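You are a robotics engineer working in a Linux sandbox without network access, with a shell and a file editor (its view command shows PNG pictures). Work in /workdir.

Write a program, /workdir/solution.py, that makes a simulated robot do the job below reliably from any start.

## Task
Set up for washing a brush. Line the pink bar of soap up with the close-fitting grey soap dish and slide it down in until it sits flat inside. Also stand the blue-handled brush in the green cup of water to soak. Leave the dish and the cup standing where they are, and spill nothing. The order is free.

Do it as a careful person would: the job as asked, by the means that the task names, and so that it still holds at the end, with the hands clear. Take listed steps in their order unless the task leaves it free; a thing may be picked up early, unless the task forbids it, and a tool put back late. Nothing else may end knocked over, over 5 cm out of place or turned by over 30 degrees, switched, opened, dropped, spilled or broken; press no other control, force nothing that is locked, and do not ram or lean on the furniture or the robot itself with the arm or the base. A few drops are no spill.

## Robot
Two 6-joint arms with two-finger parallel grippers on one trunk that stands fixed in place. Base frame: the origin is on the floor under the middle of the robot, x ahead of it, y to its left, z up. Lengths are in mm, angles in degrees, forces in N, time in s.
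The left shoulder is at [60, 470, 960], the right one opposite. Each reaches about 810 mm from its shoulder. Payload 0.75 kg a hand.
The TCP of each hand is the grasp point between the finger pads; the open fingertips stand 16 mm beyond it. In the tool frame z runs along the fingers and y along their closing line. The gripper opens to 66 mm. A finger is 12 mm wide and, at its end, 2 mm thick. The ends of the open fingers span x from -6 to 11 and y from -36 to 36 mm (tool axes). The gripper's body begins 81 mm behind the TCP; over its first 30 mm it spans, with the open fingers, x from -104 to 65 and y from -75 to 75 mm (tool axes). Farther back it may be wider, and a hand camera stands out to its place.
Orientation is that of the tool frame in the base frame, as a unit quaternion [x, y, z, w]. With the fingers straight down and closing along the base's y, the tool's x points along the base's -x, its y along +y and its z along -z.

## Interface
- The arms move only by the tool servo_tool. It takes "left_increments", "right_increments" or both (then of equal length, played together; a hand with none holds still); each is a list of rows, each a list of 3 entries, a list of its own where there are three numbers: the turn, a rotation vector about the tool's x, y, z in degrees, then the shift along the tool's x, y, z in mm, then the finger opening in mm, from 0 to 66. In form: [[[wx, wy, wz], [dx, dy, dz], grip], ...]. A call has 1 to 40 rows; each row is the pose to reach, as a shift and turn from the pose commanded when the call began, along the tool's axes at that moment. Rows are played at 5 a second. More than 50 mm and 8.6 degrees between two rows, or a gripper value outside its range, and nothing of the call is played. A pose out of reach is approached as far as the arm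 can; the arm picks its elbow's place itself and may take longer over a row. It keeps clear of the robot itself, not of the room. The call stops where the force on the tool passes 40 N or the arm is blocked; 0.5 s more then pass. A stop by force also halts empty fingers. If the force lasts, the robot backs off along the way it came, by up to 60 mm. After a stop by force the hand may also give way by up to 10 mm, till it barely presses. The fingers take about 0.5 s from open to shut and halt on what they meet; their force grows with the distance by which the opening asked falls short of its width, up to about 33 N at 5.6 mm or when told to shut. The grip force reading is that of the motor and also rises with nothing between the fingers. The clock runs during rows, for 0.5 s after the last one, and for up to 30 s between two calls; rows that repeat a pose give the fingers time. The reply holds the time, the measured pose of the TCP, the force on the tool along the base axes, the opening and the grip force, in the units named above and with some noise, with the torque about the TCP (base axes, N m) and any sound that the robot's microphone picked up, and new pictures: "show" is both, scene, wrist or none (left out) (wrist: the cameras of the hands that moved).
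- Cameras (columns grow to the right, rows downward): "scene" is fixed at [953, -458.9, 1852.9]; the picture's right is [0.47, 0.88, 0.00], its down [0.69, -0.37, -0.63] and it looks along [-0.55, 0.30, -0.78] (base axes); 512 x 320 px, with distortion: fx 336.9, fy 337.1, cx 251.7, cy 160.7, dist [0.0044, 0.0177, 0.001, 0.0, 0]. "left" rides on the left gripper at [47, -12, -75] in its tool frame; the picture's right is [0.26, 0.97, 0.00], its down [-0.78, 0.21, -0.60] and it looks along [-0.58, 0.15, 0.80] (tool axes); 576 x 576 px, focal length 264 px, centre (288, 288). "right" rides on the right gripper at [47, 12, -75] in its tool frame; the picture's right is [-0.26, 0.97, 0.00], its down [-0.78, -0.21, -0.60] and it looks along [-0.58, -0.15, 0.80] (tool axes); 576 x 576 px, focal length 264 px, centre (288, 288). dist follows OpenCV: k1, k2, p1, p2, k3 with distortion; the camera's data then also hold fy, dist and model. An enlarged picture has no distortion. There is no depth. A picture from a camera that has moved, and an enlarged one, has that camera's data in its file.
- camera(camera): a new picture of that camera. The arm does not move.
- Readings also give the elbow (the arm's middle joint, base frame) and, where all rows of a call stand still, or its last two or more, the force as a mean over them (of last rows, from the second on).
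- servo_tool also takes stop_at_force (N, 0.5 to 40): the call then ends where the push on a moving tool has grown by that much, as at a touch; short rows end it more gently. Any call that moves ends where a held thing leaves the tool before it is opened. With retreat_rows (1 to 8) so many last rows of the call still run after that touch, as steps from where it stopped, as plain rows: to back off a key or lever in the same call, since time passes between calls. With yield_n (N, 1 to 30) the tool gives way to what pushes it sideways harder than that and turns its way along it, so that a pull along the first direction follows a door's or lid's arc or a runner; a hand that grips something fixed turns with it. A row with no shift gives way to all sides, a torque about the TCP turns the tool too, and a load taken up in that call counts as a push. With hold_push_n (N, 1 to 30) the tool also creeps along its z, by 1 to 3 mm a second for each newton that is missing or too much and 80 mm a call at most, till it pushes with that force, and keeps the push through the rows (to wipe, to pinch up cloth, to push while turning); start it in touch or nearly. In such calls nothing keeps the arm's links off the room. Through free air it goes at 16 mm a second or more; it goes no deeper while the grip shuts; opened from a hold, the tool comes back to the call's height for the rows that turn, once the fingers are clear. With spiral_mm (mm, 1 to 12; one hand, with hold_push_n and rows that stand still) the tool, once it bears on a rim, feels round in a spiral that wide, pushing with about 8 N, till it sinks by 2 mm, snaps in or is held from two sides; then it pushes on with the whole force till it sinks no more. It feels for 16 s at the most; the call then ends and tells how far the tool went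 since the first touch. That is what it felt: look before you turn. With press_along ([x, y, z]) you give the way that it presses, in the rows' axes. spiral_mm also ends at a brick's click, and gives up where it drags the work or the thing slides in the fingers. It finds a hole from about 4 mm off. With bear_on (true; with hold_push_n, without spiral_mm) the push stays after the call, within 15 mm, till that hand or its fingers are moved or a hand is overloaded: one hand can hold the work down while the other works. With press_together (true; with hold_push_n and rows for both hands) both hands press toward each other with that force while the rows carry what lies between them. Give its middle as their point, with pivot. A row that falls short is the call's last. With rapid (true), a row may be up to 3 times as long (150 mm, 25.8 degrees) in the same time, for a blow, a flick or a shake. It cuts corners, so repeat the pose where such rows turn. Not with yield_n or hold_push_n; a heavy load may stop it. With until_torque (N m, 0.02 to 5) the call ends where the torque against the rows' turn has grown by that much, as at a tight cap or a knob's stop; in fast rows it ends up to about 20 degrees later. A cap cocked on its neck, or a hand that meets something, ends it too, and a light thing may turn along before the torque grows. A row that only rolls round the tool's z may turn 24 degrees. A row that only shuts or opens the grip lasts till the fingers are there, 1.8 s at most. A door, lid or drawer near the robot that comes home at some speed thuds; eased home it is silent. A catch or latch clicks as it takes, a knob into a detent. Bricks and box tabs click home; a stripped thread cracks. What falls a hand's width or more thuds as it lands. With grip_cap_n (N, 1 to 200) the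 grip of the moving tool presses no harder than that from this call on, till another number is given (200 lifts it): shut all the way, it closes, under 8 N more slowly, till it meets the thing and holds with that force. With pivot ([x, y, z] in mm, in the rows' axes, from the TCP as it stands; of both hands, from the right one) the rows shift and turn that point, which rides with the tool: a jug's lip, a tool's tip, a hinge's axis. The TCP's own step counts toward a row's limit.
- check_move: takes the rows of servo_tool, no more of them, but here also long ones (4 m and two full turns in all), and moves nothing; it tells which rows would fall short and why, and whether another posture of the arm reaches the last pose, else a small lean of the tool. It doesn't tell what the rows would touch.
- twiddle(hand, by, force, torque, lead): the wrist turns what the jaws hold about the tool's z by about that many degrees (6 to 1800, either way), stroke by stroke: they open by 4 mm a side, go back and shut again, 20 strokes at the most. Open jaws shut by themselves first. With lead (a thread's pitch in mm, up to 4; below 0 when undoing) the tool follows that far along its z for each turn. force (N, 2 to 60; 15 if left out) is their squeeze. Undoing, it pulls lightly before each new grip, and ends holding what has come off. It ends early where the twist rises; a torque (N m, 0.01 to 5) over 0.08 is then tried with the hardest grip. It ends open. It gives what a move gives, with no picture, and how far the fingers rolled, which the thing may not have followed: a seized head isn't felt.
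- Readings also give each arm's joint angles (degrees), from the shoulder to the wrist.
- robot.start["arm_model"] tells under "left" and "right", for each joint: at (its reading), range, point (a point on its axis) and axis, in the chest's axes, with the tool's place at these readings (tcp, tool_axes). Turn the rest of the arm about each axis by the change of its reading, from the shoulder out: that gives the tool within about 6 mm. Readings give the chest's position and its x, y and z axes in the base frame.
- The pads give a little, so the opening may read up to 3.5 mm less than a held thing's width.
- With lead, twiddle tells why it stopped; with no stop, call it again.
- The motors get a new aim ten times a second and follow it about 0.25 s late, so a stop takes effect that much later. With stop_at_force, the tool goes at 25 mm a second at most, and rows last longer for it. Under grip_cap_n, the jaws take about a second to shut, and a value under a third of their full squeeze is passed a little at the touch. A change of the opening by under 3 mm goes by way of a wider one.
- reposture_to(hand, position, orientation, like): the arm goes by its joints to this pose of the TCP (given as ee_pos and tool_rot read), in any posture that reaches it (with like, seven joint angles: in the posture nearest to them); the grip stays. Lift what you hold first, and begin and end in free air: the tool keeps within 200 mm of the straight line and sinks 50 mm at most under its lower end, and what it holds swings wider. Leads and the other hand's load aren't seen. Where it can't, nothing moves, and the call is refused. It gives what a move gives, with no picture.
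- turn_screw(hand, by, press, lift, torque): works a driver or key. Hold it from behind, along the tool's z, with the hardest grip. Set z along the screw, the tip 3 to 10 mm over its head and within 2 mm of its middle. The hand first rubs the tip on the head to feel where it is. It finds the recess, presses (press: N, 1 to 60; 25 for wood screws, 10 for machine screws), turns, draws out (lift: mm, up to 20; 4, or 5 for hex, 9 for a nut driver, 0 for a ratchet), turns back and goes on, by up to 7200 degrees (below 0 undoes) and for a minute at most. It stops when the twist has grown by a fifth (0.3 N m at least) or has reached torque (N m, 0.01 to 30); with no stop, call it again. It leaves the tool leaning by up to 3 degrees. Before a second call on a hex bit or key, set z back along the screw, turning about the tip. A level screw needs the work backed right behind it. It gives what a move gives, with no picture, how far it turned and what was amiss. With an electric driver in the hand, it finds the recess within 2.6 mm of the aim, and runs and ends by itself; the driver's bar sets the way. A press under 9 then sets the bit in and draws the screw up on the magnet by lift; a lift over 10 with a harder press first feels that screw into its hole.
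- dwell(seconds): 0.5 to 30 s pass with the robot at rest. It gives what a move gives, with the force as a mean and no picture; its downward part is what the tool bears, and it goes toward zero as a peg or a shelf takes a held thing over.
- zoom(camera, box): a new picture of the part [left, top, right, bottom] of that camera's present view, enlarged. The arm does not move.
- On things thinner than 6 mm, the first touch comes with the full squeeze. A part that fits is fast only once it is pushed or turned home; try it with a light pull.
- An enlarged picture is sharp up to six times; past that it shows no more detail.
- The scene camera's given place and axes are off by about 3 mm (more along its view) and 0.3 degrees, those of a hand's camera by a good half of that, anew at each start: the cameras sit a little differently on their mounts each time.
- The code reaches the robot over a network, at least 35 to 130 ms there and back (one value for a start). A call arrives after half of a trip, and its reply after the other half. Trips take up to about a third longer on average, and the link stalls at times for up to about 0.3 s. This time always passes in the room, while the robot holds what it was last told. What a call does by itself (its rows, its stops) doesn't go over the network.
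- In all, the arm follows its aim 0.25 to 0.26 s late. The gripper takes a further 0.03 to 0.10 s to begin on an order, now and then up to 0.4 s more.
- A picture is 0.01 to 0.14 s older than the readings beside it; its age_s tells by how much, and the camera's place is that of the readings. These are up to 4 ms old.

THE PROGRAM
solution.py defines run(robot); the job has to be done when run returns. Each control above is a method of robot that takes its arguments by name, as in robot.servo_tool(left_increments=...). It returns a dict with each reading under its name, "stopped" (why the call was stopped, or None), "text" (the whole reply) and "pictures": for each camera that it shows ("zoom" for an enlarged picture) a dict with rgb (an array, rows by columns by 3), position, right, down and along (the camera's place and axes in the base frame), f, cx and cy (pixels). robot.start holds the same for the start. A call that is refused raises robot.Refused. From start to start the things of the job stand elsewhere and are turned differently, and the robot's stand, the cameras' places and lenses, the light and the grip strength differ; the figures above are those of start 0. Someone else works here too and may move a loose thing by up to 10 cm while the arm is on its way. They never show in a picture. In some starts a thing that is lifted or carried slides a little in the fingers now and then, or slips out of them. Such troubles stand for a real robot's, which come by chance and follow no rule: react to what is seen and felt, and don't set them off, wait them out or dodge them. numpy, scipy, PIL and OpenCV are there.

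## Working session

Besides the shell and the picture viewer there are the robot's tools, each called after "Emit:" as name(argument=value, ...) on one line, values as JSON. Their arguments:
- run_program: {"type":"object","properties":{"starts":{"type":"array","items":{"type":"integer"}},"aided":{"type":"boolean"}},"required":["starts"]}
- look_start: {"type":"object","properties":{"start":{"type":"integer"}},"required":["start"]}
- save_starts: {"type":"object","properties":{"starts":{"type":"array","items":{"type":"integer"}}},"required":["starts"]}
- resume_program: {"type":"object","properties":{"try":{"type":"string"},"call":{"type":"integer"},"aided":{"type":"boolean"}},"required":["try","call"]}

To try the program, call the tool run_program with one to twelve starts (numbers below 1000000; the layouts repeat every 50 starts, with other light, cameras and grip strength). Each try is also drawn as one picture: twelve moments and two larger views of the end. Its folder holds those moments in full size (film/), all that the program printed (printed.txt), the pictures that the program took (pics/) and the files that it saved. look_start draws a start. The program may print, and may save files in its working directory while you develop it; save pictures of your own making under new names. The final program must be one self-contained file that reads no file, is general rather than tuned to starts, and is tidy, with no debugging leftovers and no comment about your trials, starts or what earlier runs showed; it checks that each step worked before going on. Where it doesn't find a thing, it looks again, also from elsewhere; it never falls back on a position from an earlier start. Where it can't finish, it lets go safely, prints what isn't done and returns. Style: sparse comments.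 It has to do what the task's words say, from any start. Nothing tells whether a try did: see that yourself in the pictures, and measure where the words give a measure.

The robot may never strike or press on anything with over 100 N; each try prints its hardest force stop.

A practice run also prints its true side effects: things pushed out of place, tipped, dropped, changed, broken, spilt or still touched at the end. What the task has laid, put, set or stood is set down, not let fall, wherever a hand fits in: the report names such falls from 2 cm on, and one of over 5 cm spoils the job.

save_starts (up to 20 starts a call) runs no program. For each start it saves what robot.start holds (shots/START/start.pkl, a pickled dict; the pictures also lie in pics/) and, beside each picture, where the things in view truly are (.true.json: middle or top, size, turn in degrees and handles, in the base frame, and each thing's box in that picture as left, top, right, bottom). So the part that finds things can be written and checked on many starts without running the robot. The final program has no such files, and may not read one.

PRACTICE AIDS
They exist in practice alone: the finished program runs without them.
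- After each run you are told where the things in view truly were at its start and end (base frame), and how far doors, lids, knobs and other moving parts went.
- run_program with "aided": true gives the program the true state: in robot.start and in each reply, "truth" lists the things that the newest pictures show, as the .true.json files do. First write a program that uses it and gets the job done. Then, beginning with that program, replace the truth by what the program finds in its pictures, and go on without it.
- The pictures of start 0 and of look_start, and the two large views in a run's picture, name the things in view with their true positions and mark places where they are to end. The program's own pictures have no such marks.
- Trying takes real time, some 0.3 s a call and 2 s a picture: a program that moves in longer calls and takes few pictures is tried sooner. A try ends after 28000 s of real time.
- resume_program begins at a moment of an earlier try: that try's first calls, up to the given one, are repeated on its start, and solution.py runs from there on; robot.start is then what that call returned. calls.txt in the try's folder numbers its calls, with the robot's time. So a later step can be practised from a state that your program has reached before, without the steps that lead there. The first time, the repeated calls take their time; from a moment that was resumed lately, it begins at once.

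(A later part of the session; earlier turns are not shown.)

View /workdir/runs/017_start21/film.png

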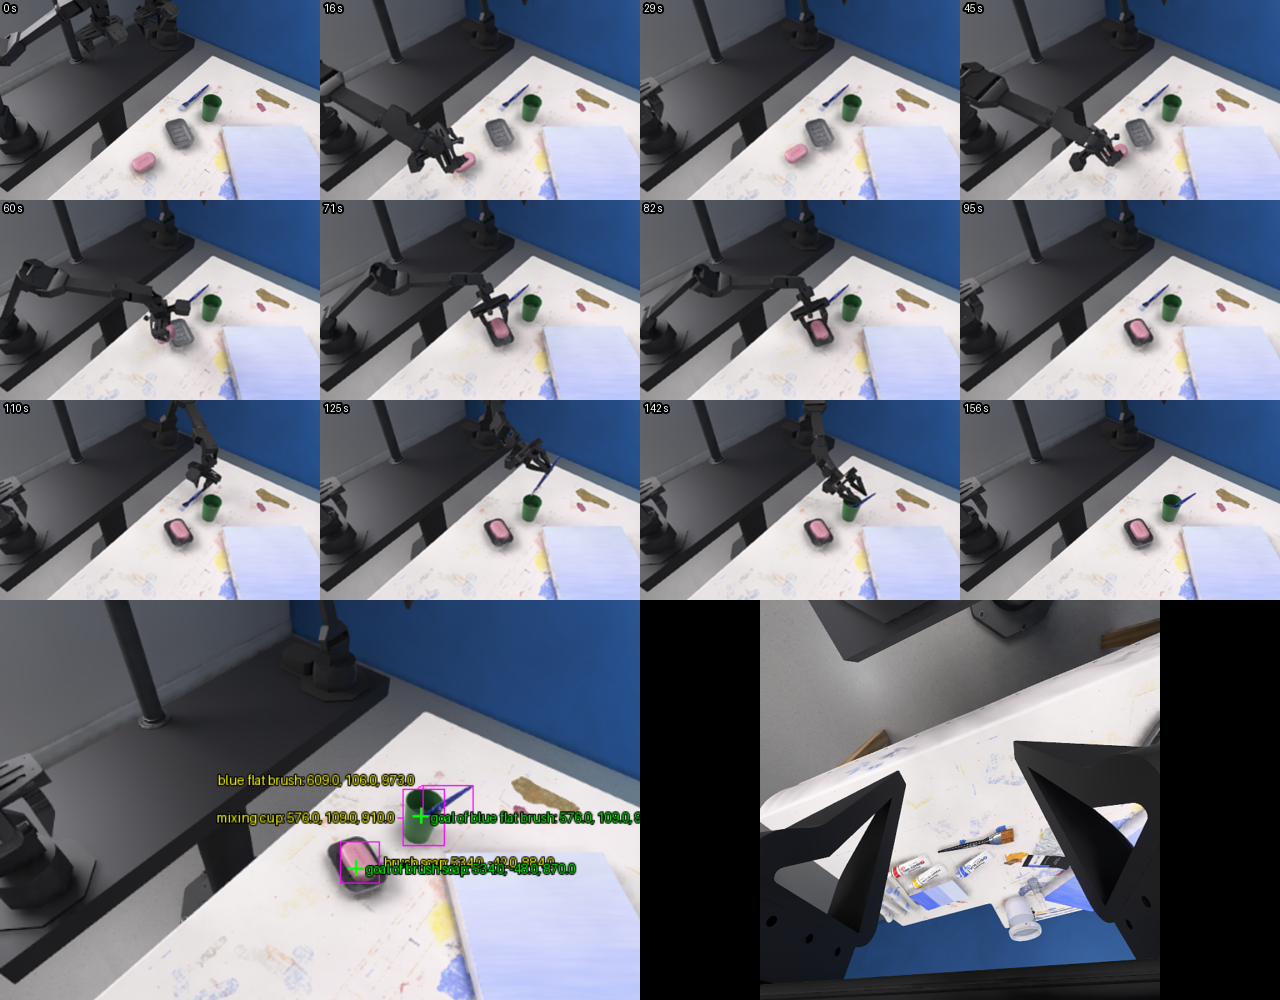

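```bash
cd /workdir && wc -l src/* && cat build.sh && cat src/f_job.py
```

```text
   87 src/a_geom.py
   93 src/b_view.py
  297 src/c_things.py
  101 src/d_map.py
  244 src/e_arm.py
  413 src/f_job.py
 1235 total
#!/bin/sh
cd /workdir
cat src/*.py > dev/prog.py
if [ "$1" = final ]; then cp dev/prog.py solution.py; else cat dev/prog.py dev/wrap.py > solution.py; fi
# ---------------------------------------------------------------- the job

DETOUR = 6.0  # the strain that justifies laying a thing down to grip it anew
SURE = 0.65  # the merit from which a thing counts as seen
TRIES = 12


def raised(T, height):
    return shift(0, 0, height) @ T


def excess(value, scale):
    return (np.maximum(value, 0) / scale) ** 2


class Job:
    def __init__(self, robot):
        self.robot = robot
        self.arms = [Arm(robot, "left"), Arm(robot, "right")]
        self.dish, self.cup = Dish(), Cup()
        self.soap, self.brush = Soap(self.dish), Brush(self.cup)
        self.things = [self.cup, self.dish, self.soap, self.brush]
        self.scene = View(robot.start["pictures"]["scene"])
        self.map = TableMap()

    # ------------------------------------------------------------ seeing

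    def enlarge(self, pixel, width, beyond):
        size = np.minimum(np.array([1, 0.625]) * max(width, 86), self.scene.size)
        corner = np.clip(pixel - size / 2, 0, self.scene.size - size)
        box = np.r_[corner, corner + size].round().astype(int).tolist()
        view = View(self.robot.zoom(camera="scene", box=box)["pictures"]["zoom"])
        for arm in self.arms:
            arm.hide_in(view, beyond)
        return view

    def zoom(self, point, width=400):
        return self.enlarge(self.scene.project(point), width / self.scene.mm_per_pixel(point), point)

    def sweep(self):
        """Enlarged pictures of the whole work area; they also go into the map."""
        middle = np.array([480, 0, TABLE])
        width = max(440 / self.scene.mm_per_pixel(middle), 86)
        stride = np.array([0.88, 0.53]) * width
        uv = self.scene.project(np.array(list(product(range(250, 760, 25), range(-550, 560, 25), [TABLE]))))
        uv = uv[self.scene.shows(uv) & (sample(self.scene.table, uv) > 0)]
        counts = np.ceil(np.ptp(uv, axis=0) / stride)
        first = (uv.min(0) + uv.max(0) - counts * stride) / 2
        cells, numbers = np.unique((uv - first) // stride, axis=0, return_counts=True)
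        views = [self.enlarge(first + (cell + 0.5) * stride, width, middle) for cell in cells[numbers > 6]]
        for view in views:
            self.map.add(view)
        return views

    def hand_view(self, arm):
        """The hand's picture, and whether it told where the hand truly is."""
        view = arm.picture()
        true = self.map.locate(view, arm.pose, arm.mount)
        if true is not None:
            arm.adjust_to(true)
        view.pose = arm.pose @ arm.mount
        return view, true is not None

    def is_propped(self, thing):
        """A loose thing that touches another may be tilted."""
        return any(other.distance(carry(thing.pose, thing.points)).min() < 2 for other in self.others(thing))

    def others(self, *left_out):
        carried = [arm.load for arm in self.arms]
        return [thing for thing in self.things if thing.pose is not None and thing not in [*left_out, *carried]]

    def mask_cup(self, thing, view):
        """The cup is tall enough to hide the things on the table."""
        if thing is not self.cup and self.cup.pose is not None:
            view.hide(carry(self.cup.pose, self.cup.upper_part))
        return view

    def confirm(self, thing, point):
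        """Look closely round the point for the thing."""
        for _ in range(2):
            view = self.mask_cup(thing, self.zoom(point))
            for arm in self.arms:
                if arm.load:
                    view.hide(carry(arm.pose @ inv(arm.grasp), arm.load.hull))
            found = thing.detect(view)
            if thing.pose is not None and thing.holder is None:
                found.append(thing.judge(view, thing.pose))
            merit, T = best_of(found)
            if merit < 0.3 or norm(thing.middle(T) - point) < 35:
                break
            point = thing.middle(T)
        if merit > SURE:
            thing.pose = T
        return merit > SURE

    def spot(self, thing, views):
        found = [item for view in views for item in thing.detect(self.mask_cup(thing, view))]
        found.sort(key=lambda item: -item[0])
        return any(self.confirm(thing, thing.middle(T)) for merit, T in found[:4] if merit > 0.2)

    def search(self, thing):
        """Look for the thing with the cameras of the free hands."""
        for arm in self.arms:
            if arm.load is None:
                for y in (330, 80):
                    self.travel(arm, shift(390, y * arm.side, 1110) @ turn("y", 195))
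                    view, located = self.hand_view(arm)
                    merit, T = best_of(thing.detect(self.mask_cup(thing, view)))
                    if merit > (SURE if located else 0.5):
                        thing.pose = T
                        self.park(arm)
                        return True
                self.park(arm)
        return False

    def find(self, thing, views=()):
        found = (thing.pose is not None and self.confirm(thing, thing.middle(thing.pose))
                 or self.spot(thing, views) or self.spot(thing, self.sweep()) or self.search(thing))
        if not found:
            thing.pose = None
        return found

    def find_in_holder(self, thing, views=()):
        view = self.zoom(thing.holder.middle(thing.holder.pose))
        T = thing.pose_in_holder([view, *views])
        if T is not None:
            thing.pose = T
        out_of_sight = view.shows(view.project(carry(thing.holder.pose, thing.holder.core))).mean() < 0.4
        return T is not None or out_of_sight and thing.pose is not None and thing.is_home()

    # ------------------------------------------------------------ planning

    def clearance(self, arm, q, gap, obstacles, carried=None):
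        """The least distance of the arm, and of what it carries, from the table and the obstacles."""
        tool = arm.frames(q)[2]
        tips = np.vstack([finger(gap, -1), finger(gap, 1)] + ([] if carried is None else [carried]))
        parts = [(carry(tool, tips), -6), (carry(tool, BODY), 3), (arm.links(q), 45)]
        least = np.inf
        for points, radius in parts:
            walls = np.minimum(790 - points[..., 0], 680 - np.abs(points[..., 1]))
            floor = points[..., 2] - TABLE + (28 if radius < 0 else 0)
            distances = [walls, floor] + [thing.distance(points) for thing in obstacles]
            least = np.minimum(least, np.min(distances, axis=(0, -1)) - radius)
        return least

    def strain(self, arm, poses, thing, left_out, rise):
        """How awkward it is to come down to each tool pose."""
        flat = poses.reshape(-1, 4, 4)
        total = np.zeros(len(flat))
        for share in (0, 0.33, 0.67, 1):
            usable = np.isfinite(total)
            q, lean = arm.solve(raised(flat[usable], share * rise))
            lean = lean / (1 + 2 * share)
            slack = arm.slack(q)[:, [0, 1, 3, 4, 5]].min(1)
            room = np.full(len(q), -1.0)
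            fits = (lean < 16) & (slack > 3)
            room[fits] = self.clearance(arm, q[fits], thing.opening, self.others(thing, *left_out))
            cost = excess(lean, 3.5) + excess(60 - q[:, 2], 15) + excess(20 - slack, 10) + excess(30 - room, 11)
            total[usable] = np.maximum(total[usable], np.where(room > 0, cost, np.inf))
        return total.reshape(poses.shape[:-2])

    def home_strain(self, arm, thing, grasps):
        left_out = [self.dish] if thing is self.soap else []
        return self.strain(arm, thing.homes()[:, None] @ grasps, thing, left_out, thing.stages[0]) + thing.home_strain

    def rests(self, thing):
        """Poses on the bare table where the thing can be laid."""
        places = np.array(list(product(range(280, 600, 35), range(-420, 421, 40), [TABLE + thing.rest])))
        poses = (shift(places)[:, None] @ turn("z", np.arange(0, 360, 20))).reshape(-1, 4, 4)
        points = carry(poses, thing.hull)
        room = np.min([self.map.room(points) + 12] + [other.distance(points) for other in self.others(thing)],
                      axis=(0, -1))
        return poses[room > min(35, np.percentile(room, 95))]

    def onward(self, thing, rests):
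        """The least strain of taking the thing home from each of the rests."""
        return np.min([self.strain(arm, rests[:, None] @ thing.grasps, thing, [], 60)
                       + thing.grasp_strain + self.home_strain(arm, thing, thing.grasps).min(0)
                       for arm in self.arms], axis=(0, 2))

    def choose_grasp(self, thing):
        left_out = [self.dish] if thing is self.soap and self.is_propped(thing) else []
        taking = np.array([self.strain(arm, thing.pose @ thing.grasps, thing, left_out, 70) for arm in self.arms])
        taking += thing.grasp_strain
        cost = taking + [self.home_strain(arm, thing, thing.grasps).min(0) for arm in self.arms]
        if cost.min() > DETOUR:
            rests = self.rests(thing)
            onward = self.onward(thing, rests)[:, None]
            laying = [(self.strain(arm, rests[:, None] @ thing.grasps, thing, [], 60) + onward).min(0)
                      for arm in self.arms]
            cost = np.minimum(cost, taking + laying + DETOUR)
        if np.isinf(cost.min()):
            raise Setback("it cannot be reached")
        a, g = np.unravel_index(cost.argmin(), cost.shape)
        return self.arms[a], thing.grasps[g]

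    def choose_rest(self, arm, thing, onward=True):
        rests = self.rests(thing)
        cost = self.strain(arm, rests @ arm.grasp, thing, [], 60)
        cost += norm(rests[:, :3, 3] - arm.pose[:3, 3], axis=1) / 400
        if onward:
            cost += self.onward(thing, rests)
        return rests[cost.argmin()], cost.min()

    # ------------------------------------------------------------ moving

    def travel(self, arm, T):
        """Go to the pose T by the lowest way that keeps clear of everything."""
        goal = arm.joints_for(T)
        carried = carry(inv(arm.grasp), arm.load.hull) if arm.load else None
        best, most = None, -np.inf
        for rise, drop in sorted(product((0, 25, 60, 110, 170, 240), (0, 25, 60, 110, 170)), key=sum):
            path = arm.path(goal, rise, drop)
            room = self.clearance(arm, path, arm.gap, self.others(), carried)
            spare = min(room.min() - min(room[0], room[-1], 35), room[20:-20].min() - (20 if arm.load else 35))
            if spare > most:
                best, most = path, spare
            if spare > -2:
                break
        arm.follow(best)
        arm.settle(goal, 5, 2)

    def back_off(self, arm):
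        """Rise out of the work, opening the fingers if they hold nothing."""
        if arm.load is None and arm.grip == 0:
            arm.set_grip(66)
        lowest = carry(arm.pose @ inv(arm.grasp), arm.load.hull)[:, 2].min() if arm.load else arm.pose[2, 3] - 16
        height = (115 if arm.load is self.brush else 42) + TABLE - lowest
        if height > 5:
            arm.move(raised(arm.pose, height), tries=0)

    def park(self, arm):
        if np.abs(arm.readings - PARKED).max() > 5:
            if arm.pose[2, 3] < 1100 or abs(arm.q[3]) > 30:
                self.travel(arm, arm.frames(PARKED)[2])
            arm.reposture(PARKED)
        if arm.grip != 66:
            arm.set_grip(66)

    def descend(self, arm, sight, stages, within):
        """Come down in stages, looking and correcting at each; `sight` tells the pose to reach."""
        goal = sight()
        for height in stages:
            for _ in range(3):
                arm.move(raised(goal, height))
                goal = sight()
                if norm(arm.miss(raised(goal, height))[:2]) < within:
                    break
        return goal

    # ------------------------------------------------------------ handling

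    def track(self, thing, views, leeway):
        views = [self.mask_cup(thing, view) for view in views]
        for reaches in ((10, 6, 3, 2, 1.5), (28, 20, 12, 6, 3, 2, 1.5)):
            T, support, visible = thing.fit(views, thing.pose, leeway, reaches=reaches)
            if visible < 0.2:
                return
            if support > thing.firm:
                thing.pose = T
                return
        raise Setback(f"the {thing.name} is not where it was")

    def pick(self, thing):
        arm, grasp = self.choose_grasp(thing)

        def sight():
            wrist, located = self.hand_view(arm)
            views = [wrist, self.zoom(thing.middle(thing.pose))] if located else [wrist]
            if self.is_propped(thing):
                self.track(thing, views, LOOSE)
            else:
                thing.pose = shift(*thing.pose[:2, 3], TABLE + thing.rest) @ turn("z", heading(thing.pose[:3, 0]))
                self.track(thing, views, LYING if located else LOOSE * [0.3, 0.3, 1, 1, 1, 1])
            if max(thing.merit(view, thing.pose) for view in views) < 0.1:
                raise Setback("it looks different from close by")
            return thing.pose @ grasp

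        self.travel(arm, raised(thing.pose @ grasp, 85))
        if thing.opening < 66:
            arm.set_grip(thing.opening)
        goal = self.descend(arm, sight, (thing.rest + 18,), 2.5)
        arm.move(goal, step=8, tries=1)
        if norm(arm.miss(sight())) > 8:
            raise Setback("the fingers did not get round it")
        arm.set_grip(0)
        if not thing.widths[0] < arm.gap < thing.widths[1]:
            raise Setback("the fingers missed it")
        arm.load, arm.grasp = thing, inv(thing.pose) @ arm.pose
        arm.move(raised(arm.pose, TABLE + thing.rest + 42 - min(thing.pose[2, 3], TABLE + 40)), tries=0)
        return arm

    def look_at_load(self, arm):
        """Measure how the load sits in the fingers; returns views in which it is masked."""
        thing = arm.load
        wrist, located = self.hand_view(arm)
        guess = arm.pose @ inv(arm.grasp)
        scene = self.zoom(guess[:3, 3] + guess[:3, 0] * (thing is self.brush) * 90, 520)
        views = [wrist] if thing is self.soap else [scene] + [wrist] * located
        T, support, visible = thing.fit(views, guess, GRIPPED, reaches=(16, 10, 6, 3, 2, 1.5))
        if support > 0.35:
            arm.grasp = inv(T) @ arm.pose
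        thing.pose = arm.pose @ inv(arm.grasp)
        for view in (wrist, scene):
            view.hide(carry(thing.pose, thing.points))
        return [scene, wrist] if located else views

    def release(self, arm, goal):
        thing = arm.load
        arm.move(goal, step=5, tries=1)
        thing.pose, arm.load = arm.pose @ inv(arm.grasp), None
        arm.set_grip(thing.parting)
        if abs(thing.pose[2, 0]) > 0.7:
            arm.move(arm.pose @ shift(0, 0, -70), tries=0)
        else:
            arm.move(raised(arm.pose, 65), tries=0)

    def lay_down(self, arm, rest):
        def sight():
            self.look_at_load(arm)
            return rest @ arm.grasp

        self.travel(arm, raised(rest @ arm.grasp, 42))
        self.release(arm, self.descend(arm, sight, (15,), 8))

    def place(self, arm):
        thing = arm.load
        self.look_at_load(arm)
        self.confirm(thing.holder, thing.holder.middle(thing.holder.pose))
        cost = self.home_strain(arm, thing, arm.grasp[None])[:, 0]
        if cost.min() > DETOUR:
            rest, other_cost = self.choose_rest(arm, thing)
            if other_cost + DETOUR < cost.min():
                return self.lay_down(arm, rest)
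        if np.isinf(cost.min()):
            raise Setback(f"the {thing.holder.name} cannot be reached")

        def sight():
            self.track(thing.holder, self.look_at_load(arm), LYING)
            return thing.homes()[cost.argmin()] @ arm.grasp

        self.travel(arm, raised(thing.homes()[cost.argmin()] @ arm.grasp, thing.stages[0]))
        self.release(arm, self.descend(arm, sight, thing.stages[1:], 2 if thing is self.soap else 5))
        wrist, located = self.hand_view(arm)
        self.find_in_holder(thing, [wrist] * located)

    def attempt(self, thing):
        if thing.pose is None or thing.holder.pose is None:
            thing.tries += 3
            raise Setback(f"it or the {thing.holder.name} is not to be seen")
        arm = self.pick(thing)
        for _ in range(2):
            try:
                return self.place(arm)
            except Setback as setback:
                if arm.load is None:
                    raise
                print(f"Coming in afresh with the {thing.name}: {setback}.")
                self.back_off(arm)
                if not self.find(thing.holder):
                    raise
        self.place(arm)

    def clear(self, arm):
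        """Lay down what the hand holds and take the hand out of the way."""
        for _ in range(4):
            try:
                self.back_off(arm)
                if arm.load:
                    self.lay_down(arm, self.choose_rest(arm, arm.load, onward=False)[0])
                return self.park(arm)
            except Setback as setback:
                print(f"The {arm.name} hand is not clear yet: {setback}.")

    def survey(self):
        """Find everything; returns the things that are not home yet."""
        views = []
        if not self.map.weight.any():
            views = self.sweep()
            for arm in self.arms:
                self.hand_view(arm)
        for holder in (self.cup, self.dish):
            self.find(holder, views)
        left = []
        for thing in (self.soap, self.brush):
            if thing.holder.pose is None or not self.find_in_holder(thing):
                self.find(thing, views)
                left.append(thing)
            elif not thing.is_home():
                left.append(thing)
        return left

    def work(self):
        while True:
            for arm in self.arms:
                self.clear(arm)
            left = self.survey()
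            thing = min(left, key=lambda thing: thing.tries // 8, default=None)
            if thing is None or thing.tries >= TRIES or any(arm.load for arm in self.arms):
                return left
            thing.tries += 1
            try:
                self.attempt(thing)
            except Setback as setback:
                print(f"Setback with the {thing.name}: {setback}.")


def run(robot):
    left = Job(robot).work()
    for thing in left:
        print(f"Not done: the {thing.name} is not in the {thing.holder.name}.")
    if not left:
        print("Done: the soap lies in the dish and the brush stands in the cup.")
```

```bash
cd /workdir && cat src/a_geom.py src/b_view.py
```

```text
"""Lay the bar of soap in its dish and stand the blue brush in the cup of water.

Enlarged scene pictures give a map of the paint marks on the table. Matching a hand's
picture to that map tells where the hand truly is; fitting outlines tells where the things are.
Lengths are in mm, angles in degrees, poses are 4 x 4 matrices in the base frame.
"""
from functools import cached_property
from itertools import product

import cv2
import numpy as np
from scipy.spatial.transform import Rotation

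TABLE = 860.0
UP = np.array([0.0, 0.0, 1.0])
norm, inv = np.linalg.norm, np.linalg.inv


class Setback(Exception):
    """A step did not work and has to be tried afresh."""


# ---------------------------------------------------------------- geometry

def turn(axis, degrees):
    a = np.radians(degrees)
    i, j = {"x": (1, 2), "y": (2, 0), "z": (0, 1)}[axis]
    T = np.broadcast_to(np.eye(4), np.shape(a) + (4, 4)).copy()
    T[..., i, i] = T[..., j, j] = np.cos(a)
    T[..., j, i], T[..., i, j] = np.sin(a), -np.sin(a)
    return T


def shift(*xyz):
    p = np.asarray(xyz[0] if len(xyz) == 1 else xyz, float)
    T = np.broadcast_to(np.eye(4), p.shape[:-1] + (4, 4)).copy()
    T[..., :3, 3] = p
    return T


def carry(T, points):
    return points @ np.swapaxes(T[..., :3, :3], -1, -2) + T[..., None, :3, 3]


def nudge(T, change):
    """Turn T about its own origin by change[:3] and shift it by change[3:], in base axes."""
    change = np.asarray(change, float)
    turned = Rotation.from_rotvec(change[..., :3].reshape(-1, 3), degrees=True).as_matrix()
    out = shift(T[..., :3, 3] + change[..., 3:])
    out[..., :3, :3] = turned.reshape(change.shape[:-1] + (3, 3)) @ T[..., :3, :3]
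    return out


def change_between(A, B):
    turned = Rotation.from_matrix(B[:3, :3] @ A[:3, :3].T).as_rotvec(degrees=True)
    return np.r_[turned, B[:3, 3] - A[:3, 3]]


def angle(a, b):
    cos = (a * b).sum(-1) / (norm(a, axis=-1) * norm(b, axis=-1))
    return np.degrees(np.arccos(np.clip(cos, -1, 1)))


def heading(v):
    return np.degrees(np.arctan2(v[..., 1], v[..., 0]))


def rounded_box(a, b, radius, z):
    t = (np.arange(48) + 0.5) * np.pi / 24
    return np.column_stack([(a - radius) * np.sign(np.cos(t)) + radius * np.cos(t),
                            (b - radius) * np.sign(np.sin(t)) + radius * np.sin(t), 0 * t + z])


def robust_fit(misses, leeway, start=None, scale=1.5):
    """Parameters, zero give or take `leeway`, that make the misses small, and how sure they are."""
    y = np.zeros(len(leeway)) if start is None else start / np.maximum(leeway, 1e-9)
    for _ in range(5):
        x = y * leeway
        r = misses(x)
        J = np.column_stack([(misses(x + step) - r) * 100 * give if give else 0 * r
                             for step, give in zip(np.eye(len(x)) / 100, leeway)])
        weighted = J.T / (1 + (r / scale) ** 2)
        spread = inv(weighted @ J + np.eye(len(x)))
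        y = spread @ weighted @ (J @ y - r)
    return y * leeway, np.sqrt(np.diag(spread)) * leeway


# ---------------------------------------------------------------- pictures

def blur(image, sigma):
    return cv2.GaussianBlur(image, (0, 0), sigma)


def sample(image, uv):
    uv = np.clip(uv, -10, 1e4).astype(np.float32)
    if uv.ndim == 2:
        return sample(image, uv[None])[0]
    return cv2.remap(image, uv[..., 0], uv[..., 1], cv2.INTER_LINEAR, borderValue=0)


def morph(mask, operation, size):
    disc = cv2.getStructuringElement(cv2.MORPH_ELLIPSE, (size, size))
    return cv2.morphologyEx(mask.astype(np.uint8), operation, disc)


def peak_offset(before, at, after):
    return np.clip(0.5 * (before - after) / np.minimum(before - 2 * at + after, -1e-9), -1, 1)


class View:
    """A picture with its camera's pose; `hidden` marks the pixels that the hand covers."""

    def __init__(self, picture):
        self.rgb = picture["rgb"].astype(np.float32)
        self.pose = shift(picture["position"])
        axes = np.column_stack([picture["right"], picture["down"], picture["along"]])
        self.pose[:3, :3] = Rotation.from_matrix(axes).as_matrix()
        self.focal = np.array([picture["f"], picture.get("fy", picture["f"])])
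        self.centre = np.array([picture["cx"], picture["cy"]]) - 0.5
        self.dist = picture.get("dist")
        self.size = np.array(self.rgb.shape[1::-1])
        self.hidden = np.zeros(self.rgb.shape[:2], np.uint8)

    def project(self, points):
        d = (points - self.pose[:3, 3]) @ self.pose[:3, :3]
        x, y = np.moveaxis(d[..., :2] / np.maximum(d[..., 2:], 1.0), -1, 0)
        if self.dist is not None:
            k1, k2, p1, p2, k3 = self.dist
            r = np.minimum(x * x + y * y, 2)
            gain = 1 + r * (k1 + r * (k2 + r * k3))
            x, y = (x * gain + 2 * p1 * x * y + p2 * (r + 2 * x * x),
                    y * gain + 2 * p2 * x * y + p1 * (r + 2 * y * y))
        return np.stack([x, y], -1) * self.focal + self.centre

    def on_plane(self, uv, z):
        n = (np.asarray(uv, float) - self.centre) / self.focal
        if self.dist is not None:
            n = cv2.undistortPoints(n.reshape(-1, 1, 2), np.eye(3), np.array(self.dist, float)).reshape(n.shape)
        d = np.concatenate([n, np.ones_like(n[..., :1])], -1) @ self.pose[:3, :3].T
        return self.pose[:3, 3] + d * (z - self.pose[2, 3]) / np.minimum(d[..., 2:], -1e-3)

    def mm_per_pixel(self, points):
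        return np.maximum((points - self.pose[:3, 3]) @ self.pose[:3, 2], 1.0) / self.focal[0]

    def shows(self, uv):
        inside = ((uv > 2) & (uv < self.size - 3)).all(-1)
        return inside & (sample(self.hidden, uv) == 0)

    def fill(self, points):
        mask = np.zeros_like(self.hidden)
        hull = cv2.convexHull(np.clip(self.project(points), -3000, 3000).round().astype(np.int32))
        return cv2.fillConvexPoly(mask, hull, 1)

    def hide(self, points):
        self.hidden |= morph(self.fill(points), cv2.MORPH_DILATE, 7)

    @cached_property
    def tone(self):
        """Red, green and blue as shares of the white table's."""
        pixels = self.rgb.reshape(-1, 3)[::7]
        level = pixels.min(1)
        white = np.median(pixels[level >= 0.8 * np.percentile(level, 97)], 0)
        return cv2.split((blur(self.rgb, 0.8) + 2) / (white + 2))

    def tone_at(self, uv):
        return [sample(channel, uv) for channel in self.tone]

    @cached_property
    def table(self):
        """The pixels within the table's outline."""
        bright = morph(np.minimum.reduce(self.tone) > 0.7, cv2.MORPH_OPEN, 5)
        count, labels, stats, _ = cv2.connectedComponentsWithStats(bright)
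        mask = np.zeros_like(bright)
        if count > 1:
            areas = np.r_[0, stats[1:, cv2.CC_STAT_AREA]]
            points = cv2.findNonZero((areas > 0.1 * areas.max())[labels].astype(np.uint8))
            cv2.fillConvexPoly(mask, cv2.convexHull(points), 1)
        return mask
```

```bash
cd /workdir && cat src/c_things.py
```

```text
# ---------------------------------------------------------------- things

# How far a thing may differ from a guess: turns about, then shifts along, its own axes.
LYING = np.array([0, 0, 60, 60, 60, 0.0])
LOOSE = np.array([12, 12, 60, 60, 60, 10.0])
GRIPPED = np.array([0, 25, 6, 25, 5, 10.0])


def outline(view, points, count=100):
    """Evenly spaced points of a convex body's outline, as weights on `points`, with normals."""
    uv = view.project(points)
    a = cv2.convexHull(uv.astype(np.float32), returnPoints=False)[:, 0]
    b = np.roll(a, -1)
    lengths = norm(uv[b] - uv[a], axis=1) + 1e-9
    run = np.r_[0, np.cumsum(lengths)]
    at = (np.arange(count) + 0.5) * run[-1] / count
    k = np.searchsorted(run, at) - 1
    a, b = a[k], b[k]
    depth = view.mm_per_pixel(points)
    t = (at - run[k]) / lengths[k]
    t = t * depth[a] / (t * depth[a] + (1 - t) * depth[b])
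    weights = np.zeros((count, len(points)))
    weights[np.arange(count), a] = 1 - t
    weights[np.arange(count), b] += t
    normals = (uv[b] - uv[a])[:, ::-1] * [1, -1] / lengths[k, None]
    return weights, normals * np.sign(((uv[a] - uv[a].mean(0)) * normals).sum())


def find_edges(image, uv, normals, reach):
    """Where `image` falls most steeply along each normal, and by how much."""
    steps = np.arange(-np.ceil(reach) - 2, np.ceil(reach) + 2.1, 0.5)
    profile = sample(image, uv[:, None] + steps[:, None] * normals[:, None])
    fall, steps = profile[:, :-4] - profile[:, 4:], steps[2:-2]
    k = 1 + (fall * np.exp(-0.4 * (steps / reach) ** 2))[:, 1:-1].argmax(1)
    i = np.arange(len(uv))
    offset = steps[k] + 0.5 * peak_offset(fall[i, k - 1], fall[i, k], fall[i, k + 1])
    return uv + offset[:, None] * normals, fall[i, k]


def best_of(found):
    return max(found, key=lambda item: item[0], default=(0, None))


class Thing:
    """A thing known by its colour and convex outline; `pose` is where it was last seen."""
    yaws = range(0, 180, 10)
    uncoloured, firm = 0, 0.65

    def __init__(self, holder=None):
        self.pose = None
        self.holder = holder
        self.tries = 0

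    def middle(self, T):
        return T[:3] @ np.r_[np.mean(self.bounds[:2], 0), 1]

    def reliable(self, points):
        return np.ones(len(points), bool)

    def distance(self, points):
        low, high, corner = self.bounds
        beyond = np.abs(carry(inv(self.pose), points) - np.add(low, high) / 2) - np.subtract(high, low) / 2
        side = norm(np.maximum(beyond[..., :2] + corner, 0), axis=-1) - corner
        top = beyond[..., 2]
        return np.hypot(np.maximum(side, 0), np.maximum(top, 0)) + np.minimum(np.maximum(side, top), 0)

    def fit(self, views, guess, leeway=LYING, reaches=(10, 6, 3, 2, 1.5)):
        """Move `guess` onto the edges in the views.

        Each view's edges may bleed outward a little. Returns the pose, the share of its visible
        outline that lies on edges, and the share visible.
        """
        images = [self.contrast(*view.tone) for view in views]

        def posed(x):
            return guess @ nudge(np.eye(4), x[:6])

        def misses(x):
            T = posed(x)
            return np.concatenate([(((view.project(carry(T, local)) - edge) * normal).sum(1) + bleed) / slack
                                   for (view, local, edge, normal, slack), bleed in zip(found, x[6:])])

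        x = np.zeros(6 + len(views))
        for reach in reaches:
            found, visible = [], 0
            for view, image in zip(views, images):
                weights, normals = outline(view, carry(posed(x), self.points))
                local = weights @ self.points
                points = carry(posed(x), local)
                uv, scale = view.project(points), view.mm_per_pixel(points)
                edges, strength = find_edges(image, uv, normals, np.clip(reach / np.median(scale), 2.5, 40))
                seen = view.shows(uv) & self.reliable(local)
                good = seen & view.shows(edges) & (strength > 0.03)
                visible += seen.sum()
                found.append((view, local[good], edges[good], normals[good],
                              np.maximum(0.6, 0.4 / scale[good]) * max(1, reach / 2.5)))
            if sum(len(item[1]) for item in found) < 12:
                return guess, 0.0, visible / 100
            x = robust_fit(misses, np.r_[leeway / 6, [0.2] * len(views)], x)[0]
        return posed(x), (np.abs(misses(x)) < 2.5).sum() / visible, visible / 100

    def merit(self, view, T):
        """The share of the thing's core that shows its colour."""
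        uv = view.project(carry(T, self.core))
        seen = view.shows(uv)
        return (self.colour(*view.tone_at(uv)) & seen).sum(-1) / np.maximum(seen.sum(-1), 8) + self.uncoloured

    def patches(self, view):
        """Patches of the thing's colour and of about its size, as points at its height."""
        on_table = morph(view.table, cv2.MORPH_DILATE, self.overhang) > view.hidden
        mask = morph(morph(self.colour(*view.tone) & on_table, cv2.MORPH_CLOSE, 5), cv2.MORPH_OPEN, self.grain)
        found = []
        for contour in cv2.findContours(mask, cv2.RETR_EXTERNAL, cv2.CHAIN_APPROX_NONE)[0]:
            points = view.on_plane(contour[:, 0], TABLE + self.height)
            area = cv2.contourArea(cv2.convexHull(points[:, :2].astype(np.float32)))
            x, y, _ = points.mean(0)
            if 0.15 < area / self.area < 5 and 150 < x < 800 and abs(y) < 700:
                found.append((abs(np.log(area / self.area)), points))
        return [points for _, points in sorted(found, key=lambda item: item[0])]

    def guesses(self, view, patch):
        """The poses round a patch at which the outline meets the most contrast."""
        image, middle = self.contrast(*view.tone), (patch.max(0) + patch.min(0)) / 2
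        shifts = np.array(list(product(range(-60, 61, 4), range(-60, 61, 4), [self.rest - self.height])))
        found = []
        for yaw in self.yaws:
            T = shift(middle) @ turn("z", yaw)
            weights, normals = outline(view, carry(T, self.points), 40)
            uv = view.project(carry(T, weights @ self.points) + shifts[:, None])
            step = normals * 3 / view.mm_per_pixel(middle)
            fall = np.clip(sample(image, uv - step) - sample(image, uv + step), -0.01, 0.08)
            score = (fall * view.shows(uv - step) * view.shows(uv + step)).sum(1)
            found.append((score.max(), shift(shifts[score.argmax()]) @ T))
        return [T for _, T in sorted(found, key=lambda item: -item[0])[:3]]

    def judge(self, view, guess):
        """The pose near the guess at which the thing rests on the table, after its merit."""
        T, support, visible = self.fit([view], guess)
        return min(support + 0.8 - self.firm, self.merit(view, T)) * min(1, visible / 0.35), T

    def detect(self, view):
        return [best_of([self.judge(view, guess) for guess in self.guesses(view, patch)])
                for patch in self.patches(view)[:3]]


class Dish(Thing):
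    """Origin on the table, x along its length. Its foot merges with its shadow, so only the rim counts."""
    name, height, rest, area, grain, overhang = "dish", 20, 0, 11000, 7, 1
    points = np.vstack([rounded_box(61, 43.8, 22, 23.6), rounded_box(49, 31.5, 14, 0)])
    core = rounded_box(57, 40, 19, 23)
    bounds = (-62, -45, 0), (62, 45, 24), 22
    firm = 0.45

    def reliable(self, points):
        return points[:, 2] > 22

    @staticmethod
    def contrast(r, g, b):
        return (blur(r + g + b, 6) - r - g - b) / 5

    @staticmethod
    def colour(r, g, b):
        return (g > 0.13) & (g < 0.68) & (np.abs(r - g) < 0.16 * g) & (np.abs(b - g) < 0.25 * g)


class Cup(Thing):
    """Origin on the table."""
    name, height, rest, area, grain, overhang = "cup", 50, 0, 8000, 3, 41
    points = np.vstack([rounded_box(36.7, 36.7, 36.7, 99.5), rounded_box(28, 28, 28, 0)])
    core = np.vstack([rounded_box(33, 33, 33, 95), rounded_box(25, 25, 25, 8)])
    upper_part = np.vstack([points[:48], rounded_box(31, 31, 31, 32)])
    bounds = (-37, -37, 0), (37, 37, 100), 37
    yaws, uncoloured = [0], 0.4

    def fit(self, views, guess, leeway=LYING, **options):
        return super().fit(views, guess, leeway * [1, 1, 0, 1, 1, 1], **options)

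    @staticmethod
    def contrast(r, g, b):
        return np.clip((g - (r + b) / 2) / (g + 0.1), 0, 0.3) - 0.3 * r

    @staticmethod
    def colour(r, g, b):
        return (g > 1.25 * r) & (g > 1.2 * b) & (g > 0.06)


FLIPS, TILTS = np.array(list(product((0, 180), range(-45, 56, 5)))).T


def pinches(dip):
    """Tool poses that close across a thing's y, with the fingertips `dip` below its origin."""
    tips = shift(np.outer(5.2 * np.abs(np.sin(np.radians(TILTS))) - dip, UP))
    return turn("z", FLIPS) @ tips @ turn("y", 180 - TILTS) @ shift(-3, 0, -16)


class Soap(Thing):
    """Origin at its middle, x along its length."""
    name, height, rest, area, grain, overhang = "soap", 15, 15, 5000, 3, 15
    points = np.vstack([rounded_box(21.7 + 22.4 * r, 22.4 * r, 21.2 * r, z * side) * [1, 1.232, 1]
                        for r, z in ((1, 3), (0.96, 7.2), (0.89, 10.2), (0.78, 12.5), (0.64, 14.3), (0.45, 15.4))
                        for side in (-1, 1)])
    core = 0.8 * points[::7]
    hull = np.vstack([rounded_box(43, 27, 22, z)[::3] for z in (-15, 15)])
    bounds = (-43, -28, -15), (43, 28, 15), 20
    grasps, grasp_strain = pinches(12), ((TILTS + 5) / 24) ** 2
    widths, opening, parting = (45, 62), 66, 61
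    stages = (33, 20, 9)
    seatings = np.array(list(product((0, 180), (0, -9, 9))))
    home_strain = np.abs(seatings[:, 1:]) * 0.8

    @staticmethod
    def contrast(r, g, b):
        return np.clip(2 * (r - g) / (r + g + 1), 0, 0.25)

    @staticmethod
    def colour(r, g, b):
        return (r > 1.13 * g) & (r < 2.3 * g) & (b > 0.95 * g) & (b < 1.05 * r) & (r > 0.3)

    def homes(self):
        yaws, rolls = self.seatings.T
        return self.holder.pose @ shift(np.outer(24 + 0.4 * np.abs(rolls), UP)) @ turn("z", yaws) @ turn("x", rolls)

    def pose_in_holder(self, views):
        T, support, visible = self.fit(views, self.homes()[0], LOOSE * [1, 1, 0.3, 0.3, 0.3, 1])
        return T if support > 0.5 and visible > 0.3 and self.merit(views[0], T) > 0.5 else None

    def is_home(self):
        T = inv(self.holder.pose) @ self.pose
        return norm(T[:2, 3]) < 7 and T[2, 3] < 29 and abs(T[1, 0]) < 0.14 and angle(T[:3, 2], UP) < 9


class Brush(Thing):
    """Origin on its axis where it is gripped, x toward the bristles. The outline is that of the handle."""
    name, height, rest, area, grain, overhang = "brush", 7, 6.5, 1900, 1, 15
    END, NECK, TIP = -73, 84, 139
    points = np.array([[x, r * np.cos(t), 0.84 * r * np.sin(t)]
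                       for x, r in ((END, 1.5), (END + 2, 2.8), (-30, 5), (0, 6.5), (30, 7.3), (NECK, 5.8))
                       for t in np.arange(16) * np.pi / 8])
    # Points that look plain, pale blue (the bristles) and deep blue.
    probes = (np.array([*product(range(-72, -39, 8), (-11, 11), [0]), *product((-88, -80, 147, 155), (-6, 0, 6), [0])]),
              np.array(list(product(range(120, 137, 4), range(-8, 9, 4), [0]))),
              np.array(list(product(range(-68, 81, 4), [0], [0]))))
    hull = np.array([[x, side * (13 if x > 90 else 5), 0.0] for x in np.linspace(END, TIP, 15) for side in (-1, 1)])
    bounds = (END, -10, -7), (TIP, 10, 7), 5
    grasps, grasp_strain = pinches(6.5), np.where(FLIPS, 2 + ((TILTS + 10) / 24) ** 2, ((TILTS - 12) / 24) ** 2)
    widths, opening, parting = (6, 18), 34, 44
    stages = (135, 105, 55, 20)
    home_strain = 0

    def fit(self, views, guess, leeway=LYING, **options):
        return super().fit(views, guess, leeway * [0, 1, 1, 1, 1, 1], **options)

    @staticmethod
    def contrast(r, g, b):
        return np.clip((b - r) / (b + r + 0.1), 0, 0.4) * 0.5 - 0.25 * r

    @staticmethod
    def colour(r, g, b):
        return (b > 1.45 * r) & (b > 1.3 * g) & (r < 0.55) & (b > 0.12)

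    def votes(self, view, T):
        """For the probes of each kind, 1 if one looks right, -1 if it looks wrong, and 0 if it doesn't tell."""
        votes = []
        for probes, scores in zip(self.probes, ((1, -1, -1), (-1, 1, -1), (-1, 0, 1))):
            uv = view.project(carry(T, probes))
            r, g, b = view.tone_at(uv)
            votes.append(np.choose(np.where(self.colour(r, g, b), 2, b - r > 0.08), scores) * view.shows(uv))
        return votes

    def guesses(self, view, patch):
        x, y, _ = patch.mean(0)
        along = heading(np.linalg.svd(patch - patch.mean(0), full_matrices=False)[2][0])
        yaws, slides = np.array(list(product(np.add.outer([0, 180], range(-6, 7, 2)).ravel(), range(-90, 80, 3)))).T
        poses = shift(x, y, TABLE + self.rest) @ turn("z", along + yaws) @ shift(np.outer(slides, [1, 0, 0]))
        return [poses[np.hstack(self.votes(view, poses)).sum(1).argmax()]]

    def merit(self, view, T):
        votes = np.hstack(self.votes(view, T))
        return votes.sum() / max(np.abs(votes).sum(), 30)

    def homes(self, pitch=72, tip=11):
        """Bristles on the cup's floor, the handle leaning across to the rim."""
        return (self.holder.pose @ turn("z", np.arange(0, 360, 10)) @ shift(tip, 0, 7) @ turn("y", pitch)
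                @ shift(-self.TIP, 0, 0))

    def pose_in_holder(self, views):
        """It stands in the cup if its blue shows in the cup's mouth."""
        mouth = carry(self.holder.pose, rounded_box(33, 33, 33, 99))
        blue = [(self.colour(*view.tone) & (view.fill(mouth) > view.hidden)).sum() * view.mm_per_pixel(mouth[0]) ** 2
                for view in views]
        poses = self.homes(64, 23)
        return poses[sum(self.votes(view, poses)[2].sum(1) for view in views).argmax()] if max(blue) > 100 else None

    def is_home(self):
        return self.pose[2, 0] < -0.7
```

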